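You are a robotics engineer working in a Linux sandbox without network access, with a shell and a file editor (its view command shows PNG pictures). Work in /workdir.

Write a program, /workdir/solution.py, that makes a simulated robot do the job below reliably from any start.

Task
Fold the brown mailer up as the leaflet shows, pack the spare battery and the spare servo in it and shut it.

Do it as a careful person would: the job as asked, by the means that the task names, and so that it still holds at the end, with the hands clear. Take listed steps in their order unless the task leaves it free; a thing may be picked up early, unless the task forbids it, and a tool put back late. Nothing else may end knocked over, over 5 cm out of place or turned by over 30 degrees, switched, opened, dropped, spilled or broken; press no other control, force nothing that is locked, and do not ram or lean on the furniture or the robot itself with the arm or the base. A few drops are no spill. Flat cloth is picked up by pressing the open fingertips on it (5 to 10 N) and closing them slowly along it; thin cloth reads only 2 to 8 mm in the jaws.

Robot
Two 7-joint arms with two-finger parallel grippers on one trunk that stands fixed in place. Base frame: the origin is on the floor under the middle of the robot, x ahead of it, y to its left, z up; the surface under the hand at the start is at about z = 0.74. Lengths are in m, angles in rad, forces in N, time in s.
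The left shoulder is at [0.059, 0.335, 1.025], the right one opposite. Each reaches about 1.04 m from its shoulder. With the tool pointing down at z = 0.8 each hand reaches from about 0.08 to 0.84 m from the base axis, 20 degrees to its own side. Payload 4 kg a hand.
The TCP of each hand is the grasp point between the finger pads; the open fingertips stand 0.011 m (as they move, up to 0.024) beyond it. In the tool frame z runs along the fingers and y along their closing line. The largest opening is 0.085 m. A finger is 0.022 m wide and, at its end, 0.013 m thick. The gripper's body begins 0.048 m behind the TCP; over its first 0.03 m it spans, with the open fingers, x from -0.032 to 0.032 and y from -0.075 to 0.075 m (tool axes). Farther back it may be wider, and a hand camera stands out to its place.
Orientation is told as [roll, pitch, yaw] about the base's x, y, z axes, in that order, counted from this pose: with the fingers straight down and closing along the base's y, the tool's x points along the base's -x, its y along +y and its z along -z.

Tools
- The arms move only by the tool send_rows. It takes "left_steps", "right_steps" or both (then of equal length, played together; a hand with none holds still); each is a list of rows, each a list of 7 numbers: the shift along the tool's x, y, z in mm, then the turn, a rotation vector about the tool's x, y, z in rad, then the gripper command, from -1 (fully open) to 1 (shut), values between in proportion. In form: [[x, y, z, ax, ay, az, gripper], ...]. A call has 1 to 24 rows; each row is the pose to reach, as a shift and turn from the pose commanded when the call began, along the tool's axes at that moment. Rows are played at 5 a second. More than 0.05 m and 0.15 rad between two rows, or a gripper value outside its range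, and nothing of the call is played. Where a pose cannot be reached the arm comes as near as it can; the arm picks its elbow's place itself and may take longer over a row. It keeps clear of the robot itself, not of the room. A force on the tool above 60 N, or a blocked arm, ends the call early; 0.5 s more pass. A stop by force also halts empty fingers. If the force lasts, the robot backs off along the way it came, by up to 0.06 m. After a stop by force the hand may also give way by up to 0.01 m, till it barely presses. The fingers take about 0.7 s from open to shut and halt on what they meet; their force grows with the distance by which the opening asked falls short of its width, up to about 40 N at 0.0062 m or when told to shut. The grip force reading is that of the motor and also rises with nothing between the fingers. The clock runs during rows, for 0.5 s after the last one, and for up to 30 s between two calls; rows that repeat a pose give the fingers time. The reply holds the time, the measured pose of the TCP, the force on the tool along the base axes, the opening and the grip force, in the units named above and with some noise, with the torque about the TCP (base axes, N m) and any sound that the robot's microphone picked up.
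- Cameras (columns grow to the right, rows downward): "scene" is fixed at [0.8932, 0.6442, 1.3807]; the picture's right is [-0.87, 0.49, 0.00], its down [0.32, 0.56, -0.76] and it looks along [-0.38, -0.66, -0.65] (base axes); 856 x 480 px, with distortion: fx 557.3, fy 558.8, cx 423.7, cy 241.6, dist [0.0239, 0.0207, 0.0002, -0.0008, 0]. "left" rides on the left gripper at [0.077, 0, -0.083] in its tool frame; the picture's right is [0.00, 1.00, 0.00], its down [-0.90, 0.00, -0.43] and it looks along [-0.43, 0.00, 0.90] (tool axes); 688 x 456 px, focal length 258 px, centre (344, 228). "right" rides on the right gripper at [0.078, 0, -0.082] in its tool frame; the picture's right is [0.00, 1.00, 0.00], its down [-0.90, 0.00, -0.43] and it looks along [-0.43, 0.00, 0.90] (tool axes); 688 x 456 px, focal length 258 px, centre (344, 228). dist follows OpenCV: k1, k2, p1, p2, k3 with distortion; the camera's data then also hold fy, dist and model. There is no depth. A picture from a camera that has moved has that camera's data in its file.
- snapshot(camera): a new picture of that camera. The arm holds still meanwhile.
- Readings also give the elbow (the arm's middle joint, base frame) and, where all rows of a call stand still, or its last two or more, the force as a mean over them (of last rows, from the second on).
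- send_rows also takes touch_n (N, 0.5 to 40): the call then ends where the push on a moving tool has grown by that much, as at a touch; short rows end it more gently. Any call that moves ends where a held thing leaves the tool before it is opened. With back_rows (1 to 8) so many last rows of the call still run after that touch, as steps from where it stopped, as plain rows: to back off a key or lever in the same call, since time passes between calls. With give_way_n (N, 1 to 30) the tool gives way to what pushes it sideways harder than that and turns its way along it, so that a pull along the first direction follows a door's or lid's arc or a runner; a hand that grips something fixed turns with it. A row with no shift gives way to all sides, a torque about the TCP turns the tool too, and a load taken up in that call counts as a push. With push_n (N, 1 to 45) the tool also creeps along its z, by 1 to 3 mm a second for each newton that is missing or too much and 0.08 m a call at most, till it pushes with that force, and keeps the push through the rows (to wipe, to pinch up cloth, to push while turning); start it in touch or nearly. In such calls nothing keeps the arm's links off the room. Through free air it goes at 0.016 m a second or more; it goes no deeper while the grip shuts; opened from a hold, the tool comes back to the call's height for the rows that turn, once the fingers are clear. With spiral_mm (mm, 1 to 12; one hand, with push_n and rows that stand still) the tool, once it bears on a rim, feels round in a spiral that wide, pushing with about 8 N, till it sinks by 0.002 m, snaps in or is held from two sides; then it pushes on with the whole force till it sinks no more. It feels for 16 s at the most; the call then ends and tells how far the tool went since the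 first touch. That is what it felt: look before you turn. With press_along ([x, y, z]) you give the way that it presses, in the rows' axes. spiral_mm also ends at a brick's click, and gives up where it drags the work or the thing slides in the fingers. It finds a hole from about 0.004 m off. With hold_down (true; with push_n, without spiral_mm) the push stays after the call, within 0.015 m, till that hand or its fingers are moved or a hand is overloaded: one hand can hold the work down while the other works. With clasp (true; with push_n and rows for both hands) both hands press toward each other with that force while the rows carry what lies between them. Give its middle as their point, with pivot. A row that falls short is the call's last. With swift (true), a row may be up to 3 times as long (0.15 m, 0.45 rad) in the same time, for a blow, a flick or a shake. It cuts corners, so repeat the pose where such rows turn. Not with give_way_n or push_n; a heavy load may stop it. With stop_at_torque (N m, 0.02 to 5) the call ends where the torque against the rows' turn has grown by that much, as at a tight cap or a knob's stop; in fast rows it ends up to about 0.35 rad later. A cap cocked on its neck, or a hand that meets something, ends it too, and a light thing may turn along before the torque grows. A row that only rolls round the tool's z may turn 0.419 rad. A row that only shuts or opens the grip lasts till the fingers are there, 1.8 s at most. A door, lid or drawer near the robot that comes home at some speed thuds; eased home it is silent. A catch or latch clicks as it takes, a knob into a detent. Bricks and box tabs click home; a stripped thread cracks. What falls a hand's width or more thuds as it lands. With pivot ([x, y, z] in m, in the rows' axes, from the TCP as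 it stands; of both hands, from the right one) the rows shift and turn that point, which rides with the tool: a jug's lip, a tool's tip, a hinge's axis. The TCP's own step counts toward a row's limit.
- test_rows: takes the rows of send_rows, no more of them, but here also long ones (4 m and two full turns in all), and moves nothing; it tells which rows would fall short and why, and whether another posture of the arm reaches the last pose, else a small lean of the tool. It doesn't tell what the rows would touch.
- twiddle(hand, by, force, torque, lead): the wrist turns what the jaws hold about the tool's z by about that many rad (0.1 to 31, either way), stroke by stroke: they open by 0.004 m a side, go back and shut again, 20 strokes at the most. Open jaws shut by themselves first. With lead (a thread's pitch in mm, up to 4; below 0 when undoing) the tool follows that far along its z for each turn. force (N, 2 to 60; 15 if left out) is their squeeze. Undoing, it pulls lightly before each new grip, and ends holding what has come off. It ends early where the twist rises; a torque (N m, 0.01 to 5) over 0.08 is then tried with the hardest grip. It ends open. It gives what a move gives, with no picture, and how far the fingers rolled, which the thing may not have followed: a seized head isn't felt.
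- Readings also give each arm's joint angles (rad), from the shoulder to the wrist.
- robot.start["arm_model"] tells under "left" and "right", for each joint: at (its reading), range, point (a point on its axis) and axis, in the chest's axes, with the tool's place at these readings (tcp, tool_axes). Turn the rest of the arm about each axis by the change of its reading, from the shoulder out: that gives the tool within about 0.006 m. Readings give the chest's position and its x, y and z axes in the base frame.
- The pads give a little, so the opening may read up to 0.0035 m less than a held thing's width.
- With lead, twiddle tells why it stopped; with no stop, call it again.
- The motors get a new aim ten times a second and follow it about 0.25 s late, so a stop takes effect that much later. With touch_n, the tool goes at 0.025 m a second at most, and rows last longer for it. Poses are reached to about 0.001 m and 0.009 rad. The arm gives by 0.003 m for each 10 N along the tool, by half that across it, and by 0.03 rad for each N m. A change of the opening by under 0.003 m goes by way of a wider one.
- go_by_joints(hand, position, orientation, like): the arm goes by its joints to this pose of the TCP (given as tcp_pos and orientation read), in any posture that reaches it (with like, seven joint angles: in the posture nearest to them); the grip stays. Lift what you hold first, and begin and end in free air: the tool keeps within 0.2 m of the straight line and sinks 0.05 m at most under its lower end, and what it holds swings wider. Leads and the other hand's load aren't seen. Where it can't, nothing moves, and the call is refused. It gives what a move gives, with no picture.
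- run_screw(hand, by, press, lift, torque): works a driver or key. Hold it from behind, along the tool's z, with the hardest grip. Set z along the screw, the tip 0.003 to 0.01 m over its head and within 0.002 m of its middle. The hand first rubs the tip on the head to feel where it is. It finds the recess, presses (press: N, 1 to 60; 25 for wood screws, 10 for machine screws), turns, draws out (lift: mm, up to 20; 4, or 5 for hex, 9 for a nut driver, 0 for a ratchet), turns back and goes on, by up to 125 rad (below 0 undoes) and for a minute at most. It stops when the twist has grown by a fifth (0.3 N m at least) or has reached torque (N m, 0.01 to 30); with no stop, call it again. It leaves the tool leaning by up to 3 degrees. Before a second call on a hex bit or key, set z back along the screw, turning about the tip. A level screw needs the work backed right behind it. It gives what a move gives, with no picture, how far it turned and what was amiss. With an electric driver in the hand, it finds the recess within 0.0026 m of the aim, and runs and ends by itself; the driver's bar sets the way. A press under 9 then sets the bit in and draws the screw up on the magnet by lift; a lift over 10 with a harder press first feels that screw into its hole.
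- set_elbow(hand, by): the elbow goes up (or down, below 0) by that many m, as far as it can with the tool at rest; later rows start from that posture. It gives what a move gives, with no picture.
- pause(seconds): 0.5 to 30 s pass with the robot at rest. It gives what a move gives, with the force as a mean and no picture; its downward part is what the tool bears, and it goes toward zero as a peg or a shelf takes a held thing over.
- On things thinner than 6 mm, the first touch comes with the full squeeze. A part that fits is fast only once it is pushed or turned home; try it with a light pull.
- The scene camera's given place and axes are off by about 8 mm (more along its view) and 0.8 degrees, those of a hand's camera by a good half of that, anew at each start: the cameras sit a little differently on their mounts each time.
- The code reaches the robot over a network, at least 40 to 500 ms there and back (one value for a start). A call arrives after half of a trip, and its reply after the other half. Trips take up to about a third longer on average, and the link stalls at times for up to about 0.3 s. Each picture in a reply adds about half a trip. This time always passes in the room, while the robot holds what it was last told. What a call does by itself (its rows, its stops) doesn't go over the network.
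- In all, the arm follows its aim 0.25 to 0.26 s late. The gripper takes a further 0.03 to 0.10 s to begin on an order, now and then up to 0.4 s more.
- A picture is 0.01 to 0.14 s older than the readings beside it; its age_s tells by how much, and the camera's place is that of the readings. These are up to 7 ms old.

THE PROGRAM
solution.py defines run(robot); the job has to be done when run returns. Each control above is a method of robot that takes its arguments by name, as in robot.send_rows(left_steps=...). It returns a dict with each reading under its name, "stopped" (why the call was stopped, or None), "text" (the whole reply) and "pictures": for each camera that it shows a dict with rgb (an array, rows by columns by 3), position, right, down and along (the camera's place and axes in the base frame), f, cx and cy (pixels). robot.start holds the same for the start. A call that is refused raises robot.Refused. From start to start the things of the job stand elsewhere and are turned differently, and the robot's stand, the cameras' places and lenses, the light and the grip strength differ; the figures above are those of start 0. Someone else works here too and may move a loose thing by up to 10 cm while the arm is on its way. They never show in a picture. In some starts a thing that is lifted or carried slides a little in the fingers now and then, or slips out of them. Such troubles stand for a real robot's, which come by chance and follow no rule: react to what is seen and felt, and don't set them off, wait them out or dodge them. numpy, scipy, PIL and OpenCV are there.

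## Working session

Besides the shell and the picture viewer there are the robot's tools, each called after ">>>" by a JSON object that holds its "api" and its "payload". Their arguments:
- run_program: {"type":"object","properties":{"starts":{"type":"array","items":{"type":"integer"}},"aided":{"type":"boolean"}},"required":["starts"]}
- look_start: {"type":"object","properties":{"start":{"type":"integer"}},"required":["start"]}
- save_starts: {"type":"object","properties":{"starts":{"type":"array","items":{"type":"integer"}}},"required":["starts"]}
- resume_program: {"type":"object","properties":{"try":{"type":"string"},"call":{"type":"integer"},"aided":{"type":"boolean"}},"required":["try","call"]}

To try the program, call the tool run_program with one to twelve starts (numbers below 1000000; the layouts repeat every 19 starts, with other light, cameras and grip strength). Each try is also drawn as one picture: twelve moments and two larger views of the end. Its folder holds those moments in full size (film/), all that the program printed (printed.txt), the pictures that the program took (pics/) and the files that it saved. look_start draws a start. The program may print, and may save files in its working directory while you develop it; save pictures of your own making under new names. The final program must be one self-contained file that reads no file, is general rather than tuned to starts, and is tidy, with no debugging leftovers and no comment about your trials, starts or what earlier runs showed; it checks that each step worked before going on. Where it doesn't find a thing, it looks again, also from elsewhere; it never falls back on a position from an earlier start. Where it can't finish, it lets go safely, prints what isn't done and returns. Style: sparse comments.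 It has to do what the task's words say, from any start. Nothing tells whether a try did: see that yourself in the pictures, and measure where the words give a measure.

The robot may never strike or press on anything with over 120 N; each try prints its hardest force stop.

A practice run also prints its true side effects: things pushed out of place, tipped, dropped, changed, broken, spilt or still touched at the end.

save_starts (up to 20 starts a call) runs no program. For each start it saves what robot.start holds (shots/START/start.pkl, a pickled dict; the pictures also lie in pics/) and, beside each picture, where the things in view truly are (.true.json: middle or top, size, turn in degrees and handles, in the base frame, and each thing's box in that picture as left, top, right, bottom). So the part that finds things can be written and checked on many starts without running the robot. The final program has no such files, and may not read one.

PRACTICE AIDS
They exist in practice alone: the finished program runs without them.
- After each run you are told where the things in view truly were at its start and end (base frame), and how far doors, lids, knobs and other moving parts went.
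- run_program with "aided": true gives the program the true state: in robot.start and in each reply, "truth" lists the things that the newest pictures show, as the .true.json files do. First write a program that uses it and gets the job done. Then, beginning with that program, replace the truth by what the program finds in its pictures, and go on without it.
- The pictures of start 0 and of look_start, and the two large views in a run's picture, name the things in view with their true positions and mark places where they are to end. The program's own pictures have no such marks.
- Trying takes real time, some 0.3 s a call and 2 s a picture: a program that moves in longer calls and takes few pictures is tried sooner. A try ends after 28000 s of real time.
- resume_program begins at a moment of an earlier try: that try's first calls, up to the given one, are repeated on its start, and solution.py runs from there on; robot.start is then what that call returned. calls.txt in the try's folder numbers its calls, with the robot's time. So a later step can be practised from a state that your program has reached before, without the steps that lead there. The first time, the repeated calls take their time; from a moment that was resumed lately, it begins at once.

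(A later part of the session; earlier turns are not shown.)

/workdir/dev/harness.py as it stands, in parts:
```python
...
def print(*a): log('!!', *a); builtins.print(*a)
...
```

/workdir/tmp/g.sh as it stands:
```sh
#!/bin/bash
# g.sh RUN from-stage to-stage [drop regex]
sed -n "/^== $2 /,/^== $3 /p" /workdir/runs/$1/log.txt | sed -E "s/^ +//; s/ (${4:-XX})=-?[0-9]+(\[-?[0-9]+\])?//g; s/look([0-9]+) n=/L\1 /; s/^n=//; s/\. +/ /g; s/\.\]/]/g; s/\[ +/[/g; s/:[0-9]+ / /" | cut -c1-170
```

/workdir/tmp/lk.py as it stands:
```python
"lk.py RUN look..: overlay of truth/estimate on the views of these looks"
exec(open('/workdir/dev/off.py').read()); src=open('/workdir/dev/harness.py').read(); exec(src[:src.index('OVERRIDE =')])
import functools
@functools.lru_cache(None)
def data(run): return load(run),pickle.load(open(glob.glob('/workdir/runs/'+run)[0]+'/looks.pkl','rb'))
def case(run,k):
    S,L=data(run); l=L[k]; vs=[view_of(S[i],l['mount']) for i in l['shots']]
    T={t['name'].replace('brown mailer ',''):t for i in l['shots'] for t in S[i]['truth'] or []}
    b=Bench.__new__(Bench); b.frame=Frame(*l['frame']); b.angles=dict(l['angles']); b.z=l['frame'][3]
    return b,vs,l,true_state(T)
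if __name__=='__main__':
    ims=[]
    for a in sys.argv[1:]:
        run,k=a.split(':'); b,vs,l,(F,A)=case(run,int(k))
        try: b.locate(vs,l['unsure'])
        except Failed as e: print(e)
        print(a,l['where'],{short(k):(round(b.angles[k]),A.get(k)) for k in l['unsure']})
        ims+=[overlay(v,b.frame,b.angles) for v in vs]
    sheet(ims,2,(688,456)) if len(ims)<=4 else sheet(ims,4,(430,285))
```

>>> {"api": "run_program", "payload": {"starts": [9,18,21,22,25,26], "aided": true}}

```text
start 9: the program ran to its end; ended at 755 s after 385 calls; force stops 1, the hardest at 60 N; side effects: none; picture: runs/059_start9/film.png
truly, at the start (base frame, m): brown mailer middle [0.612, 0.101, 0.741], turned 156.0 degrees; spare battery middle [0.411, -0.047, 0.748], turned 98.0 degrees; brown mailer inside top [0.61, 0.097, 0.743], turned 156.0 degrees; spare servo middle [0.389, -0.161, 0.749], turned 123.0 degrees; brown mailer right front ear middle [0.555, 0.205, 0.741], turned to -0.0 degrees (shut 90.0, open 0.0); brown mailer right inner wall middle [0.463, 0.168, 0.741], turned to -0.0 degrees (shut 90.0, open 0.0); brown mailer right wall top middle [0.489, 0.156, 0.741], turned to -0.0 degrees (shut 90.0, open 0.0); brown mailer right outer wall middle [0.516, 0.144, 0.741], turned to -0.0 degrees (shut 90.0, open 0.0); brown mailer right back ear middle [0.496, 0.074, 0.741], turned to 0.0 degrees (shut 90.0, open 0.0); brown mailer front wall middle [0.642, 0.167, 0.741], turned to 0.0 degrees (shut 90.0, open 0.0); brown mailer back wall middle [0.582, 0.034, 0.741], turned to -0.0 degrees (shut 90.0, open 0.0); brown mailer tuck flap middle [0.525, -0.093, 0.741], turned to -0.0 degrees (shut 90.0, open 0.0); brown mailer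 right lid wing middle [0.474, 0.004, 0.741], turned to 0.0 degrees (shut 90.0, open 0.0); red plug middle [0.446, -0.38, 0.746], turned -45.0 degrees; brown mailer left front ear middle [0.728, 0.127, 0.741], turned to -0.0 degrees (shut 90.0, open 0.0); brown mailer lid middle [0.553, -0.031, 0.741], turned to -0.0 degrees (shut 90.0, open 0.0)
truly, at the end (base frame, m): brown mailer middle [0.439, 0.01, 0.741], turned -90.0 degrees; spare battery middle [0.449, 0.036, 0.751], turned -180.0 degrees; spare servo middle [0.645, -0.406, 0.749], turned 127.0 degrees; blue plug middle [0.531, -0.463, 0.746], turned -45.0 degrees; yellow plug middle [0.489, -0.42, 0.746], turned -45.0 degrees; red plug middle [0.446, -0.38, 0.746], turned -45.0 degrees; mailer leaflet middle [0.869, -0.249, 0.873], turned -131.0 degrees; brown mailer left lid wing middle [0.488, 0.096, 0.839], turned to 0.4 degrees (shut 90.0, open 0.0); brown mailer tuck flap middle [0.488, 0.011, 0.907], turned to 5.0 degrees (shut 90.0, open 0.0); brown mailer left wall top middle [0.439, 0.086, 0.794], turned to 94.6 degrees (shut 90.0, open 0.0); brown mailer left outer wall middle [0.439, 0.089, 0.768], turned to 89.5 degrees (shut 90.0, open 0.0); brown mailer lid middle [0.488, 0.011, 0.839], turned to 0.4 degrees (shut 90.0, open 0.0); brown mailer right lid wing middle [0.488, -0.075, 0.84], turned to 0.1 degrees (shut 90.0, open 0.0); brown mailer front wall middle [0.393, 0.01, 0.768], turned to 90.0 degrees (shut 90.0, open 0.0); brown mailer back wall middle [0.486, 0.011, 0.768], turned to 88.4 degrees (shut 90.0, open 0.0); brown mailer right wall top middle [0.439, -0.065, 0.794], turned to 94.4 degrees (shut 90.0, open 0.0)
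truly, parts that move: brown mailer right front ear turns from 90 (shut) to 0 (open) degrees: -0 at the start, -26.3 to 164.8 on the way, 89.4 at the end; brown mailer right inner wall turns from 90 (shut) to 0 (open) degrees: -0 at the start, -0 to 110.4 on the way, 84.8 at the end; brown mailer right wall top turns from 90 (shut) to 0 (open) degrees: -0 at the start, -0 to 98 on the way, 94.4 at the end; brown mailer right outer wall turns from 90 (shut) to 0 (open) degrees: -0 at the start, -0.2 to 90.5 on the way, 89.5 at the end; brown mailer right back ear turns from 90 (shut) to 0 (open) degrees: 0 at the start, -0.1 to 156.3 on the way, 89.4 at the end; brown mailer front wall turns from 90 (shut) to 0 (open) degrees: 0 at the start, 0 to 145.7 on the way, 90 at the end; brown mailer back wall turns from 90 (shut) to 0 (open) degrees: -0 at the start, -0.1 to 133.6 on the way, 88.4 at the end; brown mailer tuck flap turns from 90 (shut) to 0 (open) degrees: -0 at the start, -33.9 to 100.2 on the way, 5 at the end
packing the servo: a finger came down on the servo
packing the servo: a finger came down on the servo
packing the servo: a finger came down on the servo
packing the servo: a finger came down on the servo

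start 18: the program ran to its end; ended at 790 s after 386 calls; force stops 0; side effects: none; picture: runs/059_start18/film.png
truly, at the start (base frame, m): brown mailer middle [0.322, -0.01, 0.741], turned -124.0 degrees; spare battery middle [0.336, -0.24, 0.748], turned -69.0 degrees; brown mailer inside top [0.325, -0.012, 0.743], turned -124.0 degrees; spare servo middle [0.341, -0.321, 0.749], turned -61.0 degrees; brown mailer left outer wall middle [0.38, 0.077, 0.741], turned to -0.0 degrees (shut 90.0, open 0.0); brown mailer left back ear middle [0.434, 0.029, 0.741], turned to 0.0 degrees (shut 90.0, open 0.0); brown mailer back wall middle [0.383, -0.051, 0.741], turned to -0.0 degrees (shut 90.0, open 0.0); brown mailer left wall top middle [0.397, 0.102, 0.741], turned to -0.0 degrees (shut 90.0, open 0.0); brown mailer left front ear middle [0.315, 0.108, 0.741], turned to -0.0 degrees (shut 90.0, open 0.0); brown mailer left inner wall middle [0.413, 0.126, 0.741], turned to -0.0 degrees (shut 90.0, open 0.0); brown mailer front wall middle [0.262, 0.03, 0.741], turned to 0.0 degrees (shut 90.0, open 0.0); brown mailer left lid wing middle [0.49, -0.019, 0.741], turned to 0.0 degrees (shut 90.0, open 0.0); brown mailer lid middle [0.442, -0.091, 0.741], turned to -0.0 degrees (shut 90.0, open 0.0); brown mailer right back ear middle [0.329, -0.129, 0.741], turned to 0.0 degrees (shut 90.0, open 0.0); brown mailer right outer wall middle [0.264, -0.097, 0.741], turned to -0.0 degrees (shut 90.0, open 0.0); brown mailer right front ear middle [0.21, -0.049, 0.741], turned to -0.0 degrees (shut 90.0, open 0.0)
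truly, at the end (base frame, m): brown mailer middle [0.447, 0.01, 0.741], turned -90.0 degrees; brown mailer left wall top middle [0.448, 0.085, 0.794], turned to 94.0 degrees (shut 90.0, open 0.0); brown mailer right wall top middle [0.447, -0.065, 0.794], turned to 93.7 degrees (shut 90.0, open 0.0); brown mailer left front ear middle [0.419, 0.085, 0.768], turned to 89.5 degrees (shut 90.0, open 0.0); brown mailer right front ear middle [0.418, -0.065, 0.768], turned to 89.4 degrees (shut 90.0, open 0.0); brown mailer left outer wall middle [0.448, 0.089, 0.768], turned to 89.5 degrees (shut 90.0, open 0.0); brown mailer right outer wall middle [0.447, -0.068, 0.768], turned to 89.5 degrees (shut 90.0, open 0.0); brown mailer left lid wing middle [0.449, 0.075, 0.773], turned to 95.2 degrees (shut 90.0, open 0.0); brown mailer left inner wall middle [0.448, 0.081, 0.768], turned to 85.2 degrees (shut 90.0, open 0.0); brown mailer right lid wing middle [0.448, -0.055, 0.773], turned to 95.2 degrees (shut 90.0, open 0.0); brown mailer right inner wall middle [0.447, -0.061, 0.768], turned to 85.5 degrees (shut 90.0, open 0.0); brown mailer lid middle [0.448, 0.01, 0.792], turned to 91.5 degrees (shut 90.0, open 0.0); brown mailer front wall middle [0.399, 0.01, 0.768], turned to 84.6 degrees (shut 90.0, open 0.0); brown mailer tuck flap middle [0.403, 0.01, 0.767], turned to 87.9 degrees (shut 90.0, open 0.0); brown mailer back wall middle [0.493, 0.01, 0.768], turned to 91.4 degrees (shut 90.0, open 0.0); plug-in relay middle [0.348, 0.467, 0.755], turned -97.0 degrees
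truly, parts that move: brown mailer left outer wall turns from 90 (shut) to 0 (open) degrees: -0 at the start, -0.2 to 90.7 on the way, 89.5 at the end; brown mailer left back ear turns from 90 (shut) to 0 (open) degrees: 0 at the start, -0.4 to 158.4 on the way, 89.4 at the end; brown mailer back wall turns from 90 (shut) to 0 (open) degrees: -0 at the start, -0 to 133.4 on the way, 91.4 at the end; brown mailer left wall top turns from 90 (shut) to 0 (open) degrees: -0 at the start, -0 to 94.3 on the way, 94 at the end; brown mailer left front ear turns from 90 (shut) to 0 (open) degrees: -0 at the start, -26.5 to 164.6 on the way, 89.5 at the end; brown mailer left inner wall turns from 90 (shut) to 0 (open) degrees: -0 at the start, -0 to 110.2 on the way, 85.2 at the end; brown mailer front wall turns from 90 (shut) to 0 (open) degrees: 0 at the start, 0 to 145.7 on the way, 84.6 at the end; brown mailer left lid wing turns from 90 (shut) to 0 (open) degrees: 0 at the start, 0 to 161.8 on the way, 95.2 at the end
packing the servo: the servo was not gripped

start 21: the program ran to its end; ended at 812 s after 388 calls; force stops 0; side effects: none; picture: runs/059_start21/film.png
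truly, at the start (base frame, m): brown mailer middle [0.291, 0.025, 0.741], turned -73.0 degrees; spare battery middle [0.325, -0.21, 0.748], turned -3.0 degrees; brown mailer inside top [0.295, 0.026, 0.743], turned -73.0 degrees; spare servo middle [0.483, -0.144, 0.749], turned -50.0 degrees; brown mailer tuck flap middle [0.495, 0.085, 0.741], turned to -0.0 degrees (shut 90.0, open 0.0); mailer leaflet middle [0.705, 0.079, 0.873], turned -75.0 degrees; brown mailer left lid wing middle [0.406, 0.148, 0.741], turned to 0.0 degrees (shut 90.0, open 0.0); red plug middle [0.584, -0.403, 0.746], turned 0.0 degrees; brown mailer lid middle [0.43, 0.066, 0.741], turned to -0.0 degrees (shut 90.0, open 0.0); yellow plug middle [0.643, -0.401, 0.746], turned 0.0 degrees; brown mailer left back ear middle [0.333, 0.136, 0.741], turned to 0.0 degrees (shut 90.0, open 0.0); brown mailer right lid wing middle [0.454, -0.016, 0.741], turned to 0.0 degrees (shut 90.0, open 0.0); brown mailer back wall middle [0.362, 0.046, 0.741], turned to -0.0 degrees (shut 90.0, open 0.0); blue plug middle [0.703, -0.401, 0.746], turned 0.0 degrees; brown mailer right back ear middle [0.387, -0.046, 0.741], turned to 0.0 degrees (shut 90.0, open 0.0); brown mailer left outer wall middle [0.262, 0.125, 0.741], turned to -0.0 degrees (shut 90.0, open 0.0)
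truly, at the end (base frame, m): brown mailer left wall top middle [0.446, 0.083, 0.794], turned to 94.0 degrees (shut 90.0, open 0.0); brown mailer right wall top middle [0.446, -0.068, 0.794], turned to 93.9 degrees (shut 90.0, open 0.0); brown mailer left outer wall middle [0.446, 0.086, 0.768], turned to 89.5 degrees (shut 90.0, open 0.0); brown mailer right outer wall middle [0.446, -0.071, 0.768], turned to 89.5 degrees (shut 90.0, open 0.0); brown mailer left lid wing middle [0.447, 0.073, 0.773], turned to 95.9 degrees (shut 90.0, open 0.0); brown mailer left inner wall middle [0.446, 0.079, 0.768], turned to 85.2 degrees (shut 90.0, open 0.0); brown mailer right lid wing middle [0.447, -0.058, 0.773], turned to 94.7 degrees (shut 90.0, open 0.0); brown mailer right inner wall middle [0.446, -0.064, 0.768], turned to 85.3 degrees (shut 90.0, open 0.0); brown mailer lid middle [0.446, 0.008, 0.792], turned to 91.6 degrees (shut 90.0, open 0.0); brown mailer front wall middle [0.399, 0.008, 0.768], turned to 89.0 degrees (shut 90.0, open 0.0); brown mailer back wall middle [0.492, 0.008, 0.768], turned to 91.3 degrees (shut 90.0, open 0.0); mailer leaflet middle [0.705, 0.079, 0.873], turned -75.0 degrees; red plug middle [0.584, -0.403, 0.746], turned 0.0 degrees; plug-in relay middle [0.348, 0.518, 0.755], turned -97.0 degrees; push-on knob middle [0.278, 0.517, 0.748], turned -94.0 degrees; yellow plug middle [0.643, -0.401, 0.746], turned 0.0 degrees
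truly, parts that move: brown mailer tuck flap turns from 90 (shut) to 0 (open) degrees: -0 at the start, -33.8 to 103 on the way, 87.9 at the end; brown mailer left lid wing turns from 90 (shut) to 0 (open) degrees: 0 at the start, 0 to 164.3 on the way, 95.9 at the end; brown mailer lid turns from 90 (shut) to 0 (open) degrees: -0 at the start, -3 to 91.6 on the way, 91.6 at the end; brown mailer left back ear turns from 90 (shut) to 0 (open) degrees: 0 at the start, -0.2 to 159.2 on the way, 89.4 at the end; brown mailer right lid wing turns from 90 (shut) to 0 (open) degrees: 0 at the start, 0 to 166.5 on the way, 94.7 at the end; brown mailer back wall turns from 90 (shut) to 0 (open) degrees: -0 at the start, -0 to 133.9 on the way, 91.3 at the end; brown mailer right back ear turns from 90 (shut) to 0 (open) degrees: 0 at the start, 0 to 152.5 on the way, 89.4 at the end; brown mailer left outer wall turns from 90 (shut) to 0 (open) degrees: -0 at the start, -0.2 to 90.6 on the way, 89.5 at the end

start 22: the program ran to its end; ended at 997 s after 425 calls; force stops 0; side effects: none; picture: runs/059_start22/film.png
truly, at the start (base frame, m): brown mailer middle [0.369, 0.219, 0.741], turned -114.0 degrees; spare battery middle [0.471, 0.017, 0.748], turned -103.0 degrees; brown mailer inside top [0.372, 0.218, 0.743], turned -114.0 degrees; spare servo middle [0.286, -0.054, 0.749], turned -134.0 degrees; brown mailer right inner wall middle [0.302, 0.07, 0.741], turned to -0.0 degrees (shut 90.0, open 0.0); brown mailer right back ear middle [0.395, 0.104, 0.741], turned to 0.0 degrees (shut 90.0, open 0.0); brown mailer right wall top middle [0.314, 0.096, 0.741], turned to -0.0 degrees (shut 90.0, open 0.0); brown mailer right lid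 wing middle [0.466, 0.082, 0.741], turned to 0.0 degrees (shut 90.0, open 0.0); brown mailer right outer wall middle [0.326, 0.123, 0.741], turned to -0.0 degrees (shut 90.0, open 0.0); plug-in relay middle [0.348, 0.618, 0.755], turned -97.0 degrees; brown mailer right front ear middle [0.265, 0.162, 0.741], turned to -0.0 degrees (shut 90.0, open 0.0); brown mailer left inner wall middle [0.435, 0.369, 0.741], turned to -0.0 degrees (shut 90.0, open 0.0); brown mailer back wall middle [0.436, 0.19, 0.741], turned to -0.0 degrees (shut 90.0, open 0.0); brown mailer lid middle [0.501, 0.161, 0.741], turned to -0.0 degrees (shut 90.0, open 0.0); brown mailer left wall top middle [0.423, 0.343, 0.741], turned to -0.0 degrees (shut 90.0, open 0.0); plug-in relay middle [0.348, 0.683, 0.755], turned -93.0 degrees
truly, at the end (base frame, m): brown mailer middle [0.447, 0.01, 0.741], turned -91.0 degrees; brown mailer right wall top middle [0.446, -0.066, 0.794], turned to 93.9 degrees (shut 90.0, open 0.0); brown mailer left wall top middle [0.448, 0.085, 0.794], turned to 94.1 degrees (shut 90.0, open 0.0); brown mailer right front ear middle [0.417, -0.065, 0.768], turned to 89.4 degrees (shut 90.0, open 0.0); brown mailer left front ear middle [0.419, 0.085, 0.768], turned to 89.4 degrees (shut 90.0, open 0.0); brown mailer right outer wall middle [0.446, -0.069, 0.768], turned to 89.5 degrees (shut 90.0, open 0.0); brown mailer left outer wall middle [0.448, 0.088, 0.768], turned to 89.5 degrees (shut 90.0, open 0.0); brown mailer right lid wing middle [0.447, -0.055, 0.773], turned to 96.6 degrees (shut 90.0, open 0.0); brown mailer right inner wall middle [0.446, -0.062, 0.768], turned to 85.3 degrees (shut 90.0, open 0.0); brown mailer left lid wing middle [0.449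, 0.074, 0.773], turned to 97.6 degrees (shut 90.0, open 0.0); brown mailer left inner wall middle [0.448, 0.081, 0.768], turned to 85.1 degrees (shut 90.0, open 0.0); brown mailer lid middle [0.447, 0.01, 0.792], turned to 91.5 degrees (shut 90.0, open 0.0); brown mailer front wall middle [0.398, 0.01, 0.768], turned to 84.7 degrees (shut 90.0, open 0.0); brown mailer tuck flap middle [0.403, 0.01, 0.767], turned to 87.8 degrees (shut 90.0, open 0.0); brown mailer back wall middle [0.493, 0.009, 0.768], turned to 91.4 degrees (shut 90.0, open 0.0); red plug middle [0.584, -0.303, 0.746], turned 0.0 degrees
truly, parts that move: brown mailer right inner wall turns from 90 (shut) to 0 (open) degrees: -0 at the start, -0 to 110.6 on the way, 85.3 at the end; brown mailer right back ear turns from 90 (shut) to 0 (open) degrees: 0 at the start, 0 to 153.4 on the way, 89.4 at the end; brown mailer right wall top turns from 90 (shut) to 0 (open) degrees: -0 at the start, -0.4 to 98 on the way, 93.9 at the end; brown mailer right lid wing turns from 90 (shut) to 0 (open) degrees: 0 at the start, 0 to 163.5 on the way, 96.6 at the end; brown mailer right outer wall turns from 90 (shut) to 0 (open) degrees: -0 at the start, -1.5 to 90.5 on the way, 89.5 at the end; brown mailer right front ear turns from 90 (shut) to 0 (open) degrees: -0 at the start, -25.9 to 165.2 on the way, 89.4 at the end; brown mailer left inner wall turns from 90 (shut) to 0 (open) degrees: -0 at the start, -0 to 110.2 on the way, 85.1 at the end; brown mailer back wall turns from 90 (shut) to 0 (open) degrees: -0 at the start, -0.1 to 133 on the way, 91.4 at the end
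the front wall: the servo slipped out

start 25: the program ran to its end; ended at 811 s after 380 calls; force stops 0; side effects: none; picture: runs/059_start25/film.png
truly, at the start (base frame, m): brown mailer middle [0.426, 0.158, 0.741], turned -62.0 degrees; spare battery middle [0.36, -0.058, 0.748], turned 124.0 degrees; brown mailer inside top [0.429, 0.16, 0.743], turned -62.0 degrees; spare servo middle [0.626, -0.129, 0.749], turned -160.0 degrees; brown mailer left back ear middle [0.444, 0.276, 0.741], turned to 0.0 degrees (shut 90.0, open 0.0); brown mailer left lid wing middle [0.512, 0.302, 0.741], turned to 0.0 degrees (shut 90.0, open 0.0); brown mailer left wall top middle [0.362, 0.277, 0.741], turned to -0.0 degrees (shut 90.0, open 0.0); brown mailer left outer wall middle [0.376, 0.251, 0.741], turned to -0.0 degrees (shut 90.0, open 0.0); brown mailer left inner wall middle [0.348, 0.303, 0.741], turned to -0.0 degrees (shut 90.0, open 0.0); brown mailer back wall middle [0.49, 0.193, 0.741], turned to -0.0 degrees (shut 90.0, open 0.0); brown mailer lid middle [0.553, 0.227, 0.741], turned to -0.0 degrees (shut 90.0, open 0.0); brown mailer left front ear middle [0.318, 0.208, 0.741], turned to -0.0 degrees (shut 90.0, open 0.0); brown mailer tuck flap middle [0.612, 0.259, 0.741], turned to -0.0 degrees (shut 90.0, open 0.0); plug-in relay middle [0.398, 0.517, 0.755], turned -97.0 degrees; brown mailer right inner wall middle [0.503, 0.014, 0.741], turned to -0.0 degrees (shut 90.0, open 0.0); brown mailer right front ear middle [0.407, 0.041, 0.741], turned to -0.0 degrees (shut 90.0, open 0.0)
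truly, at the end (base frame, m): brown mailer middle [0.45, 0.006, 0.741], turned -90.0 degrees; brown mailer right wall top middle [0.45, -0.069, 0.794], turned to 93.7 degrees (shut 90.0, open 0.0); brown mailer left wall top middle [0.45, 0.082, 0.794], turned to 94.0 degrees (shut 90.0, open 0.0); brown mailer right front ear middle [0.421, -0.069, 0.768], turned to 89.4 degrees (shut 90.0, open 0.0); brown mailer left front ear middle [0.422, 0.082, 0.768], turned to 89.5 degrees (shut 90.0, open 0.0); brown mailer right outer wall middle [0.45, -0.072, 0.768], turned to 89.5 degrees (shut 90.0, open 0.0); brown mailer left outer wall middle [0.451, 0.085, 0.768], turned to 89.5 degrees (shut 90.0, open 0.0); brown mailer right lid wing middle [0.451, -0.059, 0.773], turned to 95.9 degrees (shut 90.0, open 0.0); brown mailer right inner wall middle [0.45, -0.065, 0.768], turned to 85.5 degrees (shut 90.0, open 0.0); brown mailer left lid wing middle [0.452, 0.072, 0.773], turned to 94.1 degrees (shut 90.0, open 0.0); brown mailer left inner wall middle [0.45, 0.078, 0.768], turned to 85.2 degrees (shut 90.0, open 0.0); brown mailer lid middle [0.45, 0.006, 0.792], turned to 91.5 degrees (shut 90.0, open 0.0); brown mailer front wall middle [0.401, 0.007, 0.768], turned to 84.7 degrees (shut 90.0, open 0.0); brown mailer tuck flap middle [0.406, 0.007, 0.767], turned to 87.9 degrees (shut 90.0, open 0.0); brown mailer back wall middle [0.496, 0.006, 0.768], turned to 91.4 degrees (shut 90.0, open 0.0); plug-in relay middle [0.398, 0.517, 0.755], turned -97.0 degrees
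truly, parts that move: brown mailer left back ear turns from 90 (shut) to 0 (open) degrees: 0 at the start, -0.4 to 158.9 on the way, 89.4 at the end; brown mailer left lid wing turns from 90 (shut) to 0 (open) degrees: 0 at the start, 0 to 159.9 on the way, 94.1 at the end; brown mailer left wall top turns from 90 (shut) to 0 (open) degrees: -0 at the start, -0 to 94.8 on the way, 94 at the end; brown mailer left outer wall turns from 90 (shut) to 0 (open) degrees: -0 at the start, -0.2 to 90.6 on the way, 89.5 at the end; brown mailer left inner wall turns from 90 (shut) to 0 (open) degrees: -0 at the start, -0 to 110.2 on the way, 85.2 at the end; brown mailer back wall turns from 90 (shut) to 0 (open) degrees: -0 at the start, -0 to 133.8 on the way, 91.4 at the end; brown mailer lid turns from 90 (shut) to 0 (open) degrees: -0 at the start, -4.3 to 91.5 on the way, 91.5 at the end; brown mailer left front ear turns from 90 (shut) to 0 (open) degrees: -0 at the start, -20.9 to 163.9 on the way, 89.5 at the end

start 26: the program ran to its end; ended at 810 s after 402 calls; force stops 0; side effects: none; picture: runs/059_start26/film.png
truly, at the start (base frame, m): brown mailer middle [0.376, 0.136, 0.741], turned -69.0 degrees; spare battery middle [0.322, -0.161, 0.748], turned -138.0 degrees; brown mailer inside top [0.379, 0.137, 0.743], turned -69.0 degrees; spare servo middle [0.356, -0.077, 0.749], turned 158.0 degrees; brown mailer left lid wing middle [0.481, 0.267, 0.741], turned to 0.0 degrees (shut 90.0, open 0.0); brown mailer right inner wall middle [0.433, -0.018, 0.741], turned to -0.0 degrees (shut 90.0, open 0.0); brown mailer lid middle [0.511, 0.187, 0.741], turned to -0.0 degrees (shut 90.0, open 0.0); brown mailer left back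 ear middle [0.409, 0.25, 0.741], turned to 0.0 degrees (shut 90.0, open 0.0); brown mailer back wall middle [0.444, 0.161, 0.741], turned to -0.0 degrees (shut 90.0, open 0.0); brown mailer right wall top middle [0.423, 0.009, 0.741], turned to -0.0 degrees (shut 90.0, open 0.0); brown mailer tuck flap middle [0.574, 0.21, 0.741], turned to -0.0 degrees (shut 90.0, open 0.0); mailer leaflet middle [0.749, 0.036, 0.873], turned -94.0 degrees; brown mailer right outer wall middle [0.413, 0.037, 0.741], turned to -0.0 degrees (shut 90.0, open 0.0); brown mailer right back ear middle [0.476, 0.072, 0.741], turned to 0.0 degrees (shut 90.0, open 0.0); brown mailer left outer wall middle [0.339, 0.234, 0.741], turned to -0.0 degrees (shut 90.0, open 0.0); brown mailer right lid wing middle [0.541, 0.106, 0.741], turned to 0.0 degrees (shut 90.0, open 0.0)
truly, at the end (base frame, m): brown mailer middle [0.44, 0.011, 0.741], turned -91.0 degrees; brown mailer left wall top middle [0.442, 0.086, 0.794], turned to 94.1 degrees (shut 90.0, open 0.0); brown mailer right wall top middle [0.439, -0.065, 0.794], turned to 94.1 degrees (shut 90.0, open 0.0); brown mailer left front ear middle [0.413, 0.086, 0.768], turned to 89.5 degrees (shut 90.0, open 0.0); brown mailer right front ear middle [0.41, -0.064, 0.768], turned to 89.4 degrees (shut 90.0, open 0.0); brown mailer left outer wall middle [0.442, 0.089, 0.768], turned to 89.5 degrees (shut 90.0, open 0.0); brown mailer right outer wall middle [0.439, -0.068, 0.768], turned to 89.5 degrees (shut 90.0, open 0.0); brown mailer left lid wing middle [0.442, 0.075, 0.774], turned to 97.0 degrees (shut 90.0, open 0.0); brown mailer left inner wall middle [0.442, 0.082, 0.768], turned to 85.1 degrees (shut 90.0, open 0.0); brown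 mailer right lid wing middle [0.44, -0.054, 0.774], turned to 96.2 degrees (shut 90.0, open 0.0); brown mailer right inner wall middle [0.439, -0.061, 0.768], turned to 85.1 degrees (shut 90.0, open 0.0); brown mailer lid middle [0.44, 0.011, 0.793], turned to 90.2 degrees (shut 90.0, open 0.0); brown mailer tuck flap middle [0.396, 0.011, 0.769], turned to 89.0 degrees (shut 90.0, open 0.0); brown mailer front wall middle [0.391, 0.011, 0.768], turned to 84.7 degrees (shut 90.0, open 0.0); brown mailer back wall middle [0.486, 0.01, 0.768], turned to 91.4 degrees (shut 90.0, open 0.0); red plug middle [0.634, -0.353, 0.746], turned 0.0 degrees
truly, parts that move: brown mailer left lid wing turns from 90 (shut) to 0 (open) degrees: 0 at the start, 0 to 165.4 on the way, 97 at the end; brown mailer right inner wall turns from 90 (shut) to 0 (open) degrees: -0 at the start, -0 to 109.4 on the way, 85.1 at the end; brown mailer lid turns from 90 (shut) to 0 (open) degrees: -0 at the start, -3.9 to 90.2 on the way, 90.2 at the end; brown mailer left back ear turns from 90 (shut) to 0 (open) degrees: 0 at the start, 0 to 160.8 on the way, 89.4 at the end; brown mailer back wall turns from 90 (shut) to 0 (open) degrees: -0 at the start, -0 to 133.6 on the way, 91.4 at the end; brown mailer right wall top turns from 90 (shut) to 0 (open) degrees: -0 at the start, -0.3 to 98.3 on the way, 94.1 at the end; brown mailer tuck flap turns from 90 (shut) to 0 (open) degrees: -0 at the start, -33.6 to 100.9 on the way, 89 at the end; brown mailer right outer wall turns from 90 (shut) to 0 (open) degrees: -0 at the start, -3.7 to 90.6 on the way, 89.5 at the end
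the front wall: the battery was not gripped
```

```bash
cd /workdir; tmp/g.sh 059_start9 11 12 'FR|TU|[lr][A-Z]+' | head -24 | cut -c1-200; for r in 18 21 22 25 26; do echo "# $r"; grep -E 'pick|peer |!!|go_by|thud|END|reach ' runs/059_start$r/log.txt | sed -E 's/np.float64|array//g; s/([0-9]\.[0-9])[0-9]+/\1/g; s/ +/ /g' | cut -c1-150; grep -c set_elbow runs/059_start$r/log.txt; done
```

```text
== 11 packing the servo['servo'] call 328 t=666
L54 336 overview  (439 10 -90) err 0.5 -1.4 0.1 |
items servo [645 -406 749] m[416.4 206.4] yaw -143 tilt 0 err 5
pick servo right (array([-0.2,  1 ,  2.9]), 127.0, 0)
340 pick r[-4 3 2] g54 stopped in row 4 (right hand): the force on the tool passed  
341 pick r[-3 2 2] g54 stopped in row 3 (right hand): the force on the tool changed 
!! packing the servo: a finger came down on the servo
L55 347 overview  (439 10 -90) err 0.4 -1.4 0.0 |
L56 350 overview  (439 10 -90) err 0.2 -1.3 0.1 |
items servo [645 -406 749] m[416.3 206.9] yaw -143 tilt 0 err 5
pick servo right (array([-0.2, -0 ,  2.9]), 127.0, 0)
354 pick r[-8 1 1] g55  
!! packing the servo: a finger came down on the servo
L57 361 overview  (439 10 -90) err 0.1 -1.9 0.2 |
L58 364 overview  (439 10 -90) err 0.2 -1.7 0.1 |
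items servo [645 -406 749] m[416.5 206.9] yaw -143 tilt 0 err 5
pick servo right (array([-0.2, -0 ,  2.9]), 127.0, 0)
!! packing the servo: a finger came down on the servo
L59 375 overview  (439 10 -90) err 0.2 -1.5 0.1 |
L60 378 overview  (439 10 -90) err 0.2 -1.4 0.2 |
items servo [645 -406 749] m[416.8 206.2] yaw -143 tilt 0 err 5
pick servo right (array([-0.2, -0 ,  2.9]), 127.0, 0)
!! packing the servo: a finger came down on the servo
END not done: packing the servo t=755 BA=88 LI=0
# 18
 pick battery right (([1., 1., 4.]), -69.0, 0)
 picked gap 30.0
 pick battery right (([0., 0., 4.]), -69.0, 0)
 picked gap 30.0
 peer battery True {'battery': (-27.1)} [-27.1 8.6 15. ] (([-27.3, 8.8, 11. ]), (89.7), 0)
 pick servo right (([-0.1, 0. , 3. ]), -61.0, 0)
!! packing the servo: the servo was not gripped
 pick servo right (([-1.3, -0.6, 3. ]), -58.0, 0)
 picked gap 35.1
 peer servo True {'battery': (-27.1), 'servo': (28.8)} [28.8 11.5 15. ] (([29.3, 9.4, 12. ]), -180.0, 0)
END DONE t=788 FR=85 BA=91 LI=92 TU=88 rFE=89 rBE=89 rO=90 rT=94 rI=86 rW=95 lFE=90 lBE=89 lO=90 lT=94 lI=85 lW=95
1
# 21
 pick battery right (([-1., 0., 4.]), -3.0, 0)
 picked gap 30.1
 pick servo right (([-2.1, -0.6, 3. ]), -50.0, 0)
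 picked gap 35.2
 pick battery right (([0., 1., 4.]), 0.0, 0)
 picked gap 30.0
 peer battery True {'battery': (-26.0)} [-26.1 6.7 15. ] (([-25.9, 7.1, 11. ]), (90.5), 0)
 pick servo right (([-2.1, -1.6, 3. ]), -49.0, 0)
 picked gap 35.2
 peer servo True {'battery': (-26.0), 'servo': (27.5)} [27.6 5. 15. ] (([27.5, 3.7, 12. ]), (178.0), 0)
END DONE t=811 FR=89 BA=91 LI=92 TU=55 rFE=89 rBE=89 rO=90 rT=94 rI=85 rW=95 lFE=89 lBE=89 lO=90 lT=94 lI=85 lW=96
2
# 22
 pick battery left (([ 0. , -1. , 3.8]), -103.0, 0)
 picked gap 30.0
 n=33 rise:1014 out of reach 
 pick servo right (([-1.1, 0.6, 2.8]), -134.0, 0)
 picked gap 34.7
!! the front wall: the servo slipped out
 pick servo right (([-0.3, 0.3, 2.8]), -136.0, 0)
 picked gap 35.2
 pick battery right (([0. , 0. , 3.8]), -102.0, 0)
 picked gap 29.7
 peer battery True {'battery': (-24.9)} [-25. 8. 15.] (([-25.7, 8.4, 11.2]), (89.9), 0)
 pick servo right (([-0.6, 1.1, 2.8]), -136.0, 0)
 picked gap 41.6
 peer servo True {'battery': (-24.9), 'servo': (30.0)} [30. 12. 15.] (([29.9, 11.2, 12. ]), 179.0, 0)
END DONE t=995 FR=85 BA=91 LI=92 TU=88 rFE=89 rBE=90 rO=90 rT=94 rI=85 rW=97 lFE=89 lBE=89 lO=90 lT=94 lI=85 lW=98
4
# 25
 pick battery right (([-1. , 0. , 4.1]), 124.0, 0)
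 picked gap 30.0
 n=205 hold_back:1332 out of reach 
 n=206 hold_back:1332 out of reach 
 go_by_joints right hold_back:1332 [ -1. 82. -124. 81. -103. -118. 175.] [-11. 11. -25. 94. 5. 75. -14.] 
 pick battery right (([-1. , 1. , 4.1]), 123.0, 0)
 picked gap 29.8
 peer battery True {'battery': (-27.2)} [-27.3 10.3 15. ] (([-27.2, 11.4, 10.9]), (-89.5), 0)
 pick servo right (([-1.1, 1.5, 3.1]), -160.0, 0)
 picked gap 35.5
 peer servo True {'battery': (-27.2), 'servo': (23.2)} [23.2 8.6 15. ] (([23.4, 10. , 11.9]), (-0.5), 0)
END DONE t=810 FR=85 BA=91 LI=92 TU=88 rFE=89 rBE=89 rO=90 rT=94 rI=86 rW=96 lFE=90 lBE=89 lO=90 lT=94 lI=85 lW=94
2
# 26
 pick servo right (([-4. , -8. , 2.8]), 158.0, 0)
 picked gap 36.9
 pick battery right (([0. , 1. , 3.8]), -138.0, 0)
!! the front wall: the battery was not gripped
 pick battery right (([-1. , 0. , 3.8]), -143.0, 0)
 picked gap 29.8
 pick battery right (([0. , 1. , 3.8]), -144.0, 0)
 picked gap 30.1
 peer battery True {'battery': (-27.1)} [-27.1 9.6 15. ] (([-27.5, 8.3, 11.2]), (89.7), 0)
 pick servo right (([1.4, 1.9, 2.8]), 153.0, 0)
 picked gap 35.0
 peer servo True {'battery': (-27.1), 'servo': (22.9)} [22.9 7.3 15. ] (([24. , 7.5, 12.2]), (-0.2), 0)
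END DONE t=809 FR=85 BA=91 LI=90 TU=89 rFE=89 rBE=89 rO=90 rT=94 rI=85 rW=96 lFE=90 lBE=89 lO=90 lT=94 lI=85 lW=97
1
```

View /workdir/runs/059_start9/film.png

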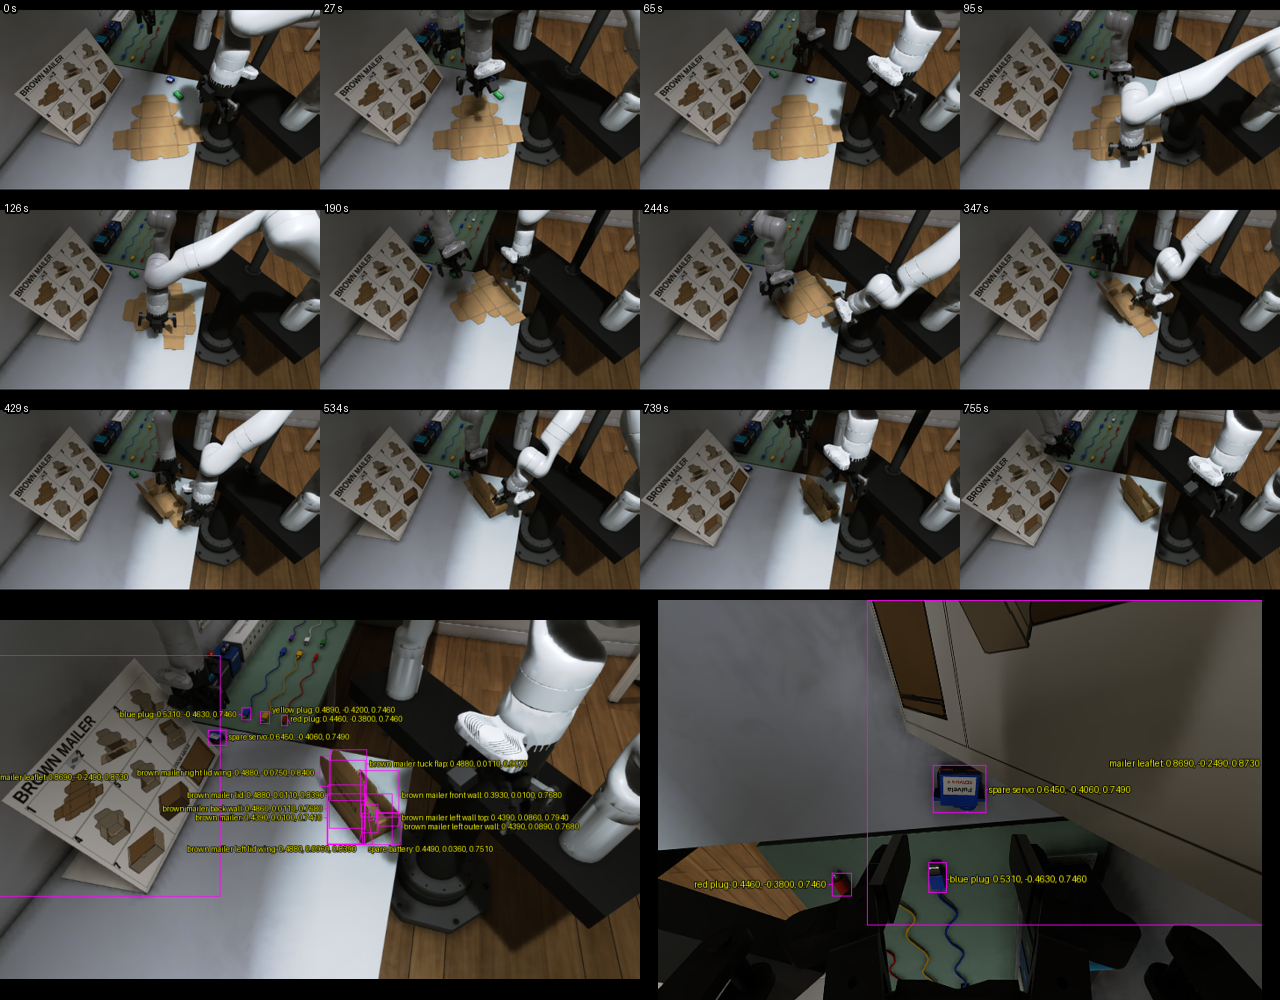

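```bash
cd /workdir; for r in 9 18 21 22 25 26; do echo "# $r" $(grep -E '^==' runs/059_start$r/log.txt | sed 's/.*t=//' | tr '\n' ' '); grep -E '^  look.*!$' runs/059_start$r/log.txt | python3 -c "
import sys,re
for l in sys.stdin:
    ks=re.findall(r' (\w+)!',l); w=l.split()
    print(' ',w[0][4:],w[2].split(':')[0],*[m for k in ks for m in re.findall(r'\??\b'+k+r'=\S+',l)],*(re.findall(r'err \S+ \S+ \S+',l) if 'FRAME' in ks else []),end=';')
print()"; done
```

```text
# 9 0 24 183 277 293 323 347 383 406 506 599 666

# 18 0 34 130 220 237 267 290 325 348 447 539 583 652 685 714 738
  15 overview BA=76;  52 peer_in err 0.6 5.5 0.5;  55 inspect ?lW=95[108];  60 inspect ?rW=95[114];
# 21 0 26 156 246 264 299 322 358 382 484 580 626 671 705 736 759
  16 overview BA=76;  33 raise_side ?lI=50[56];  54 inspect ?lW=96[114];  59 inspect ?rW=95[116];
# 22 0 41 243 345 369 407 433 475 502 619 729 784 842 880 913 939
  53 peer_in FR=90[77] err 0.7 11.9 1.6;  56 inspect ?lW=98[106];  63 inspect ?LI=92[85];
# 25 0 25 128 221 241 272 300 337 361 483 581 625 672 706 735 758
  20 fold_ear ?rFE=96[90];  53 inspect ?lW=94[112];  58 inspect ?rW=96[108];
# 26 0 24 178 264 282 312 335 369 392 491 584 632 674 706 736 759
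  56 inspect ?lW=97[114];  61 inspect ?rW=96[114];
```

```bash
cd /workdir; python3 tmp/lk.py 059_start22:53 059_start21:54
```

```text
059_start22:53 peer_in:1410 {}
059_start21:54 inspect:960 {'lW': (114, 96.0)}
```

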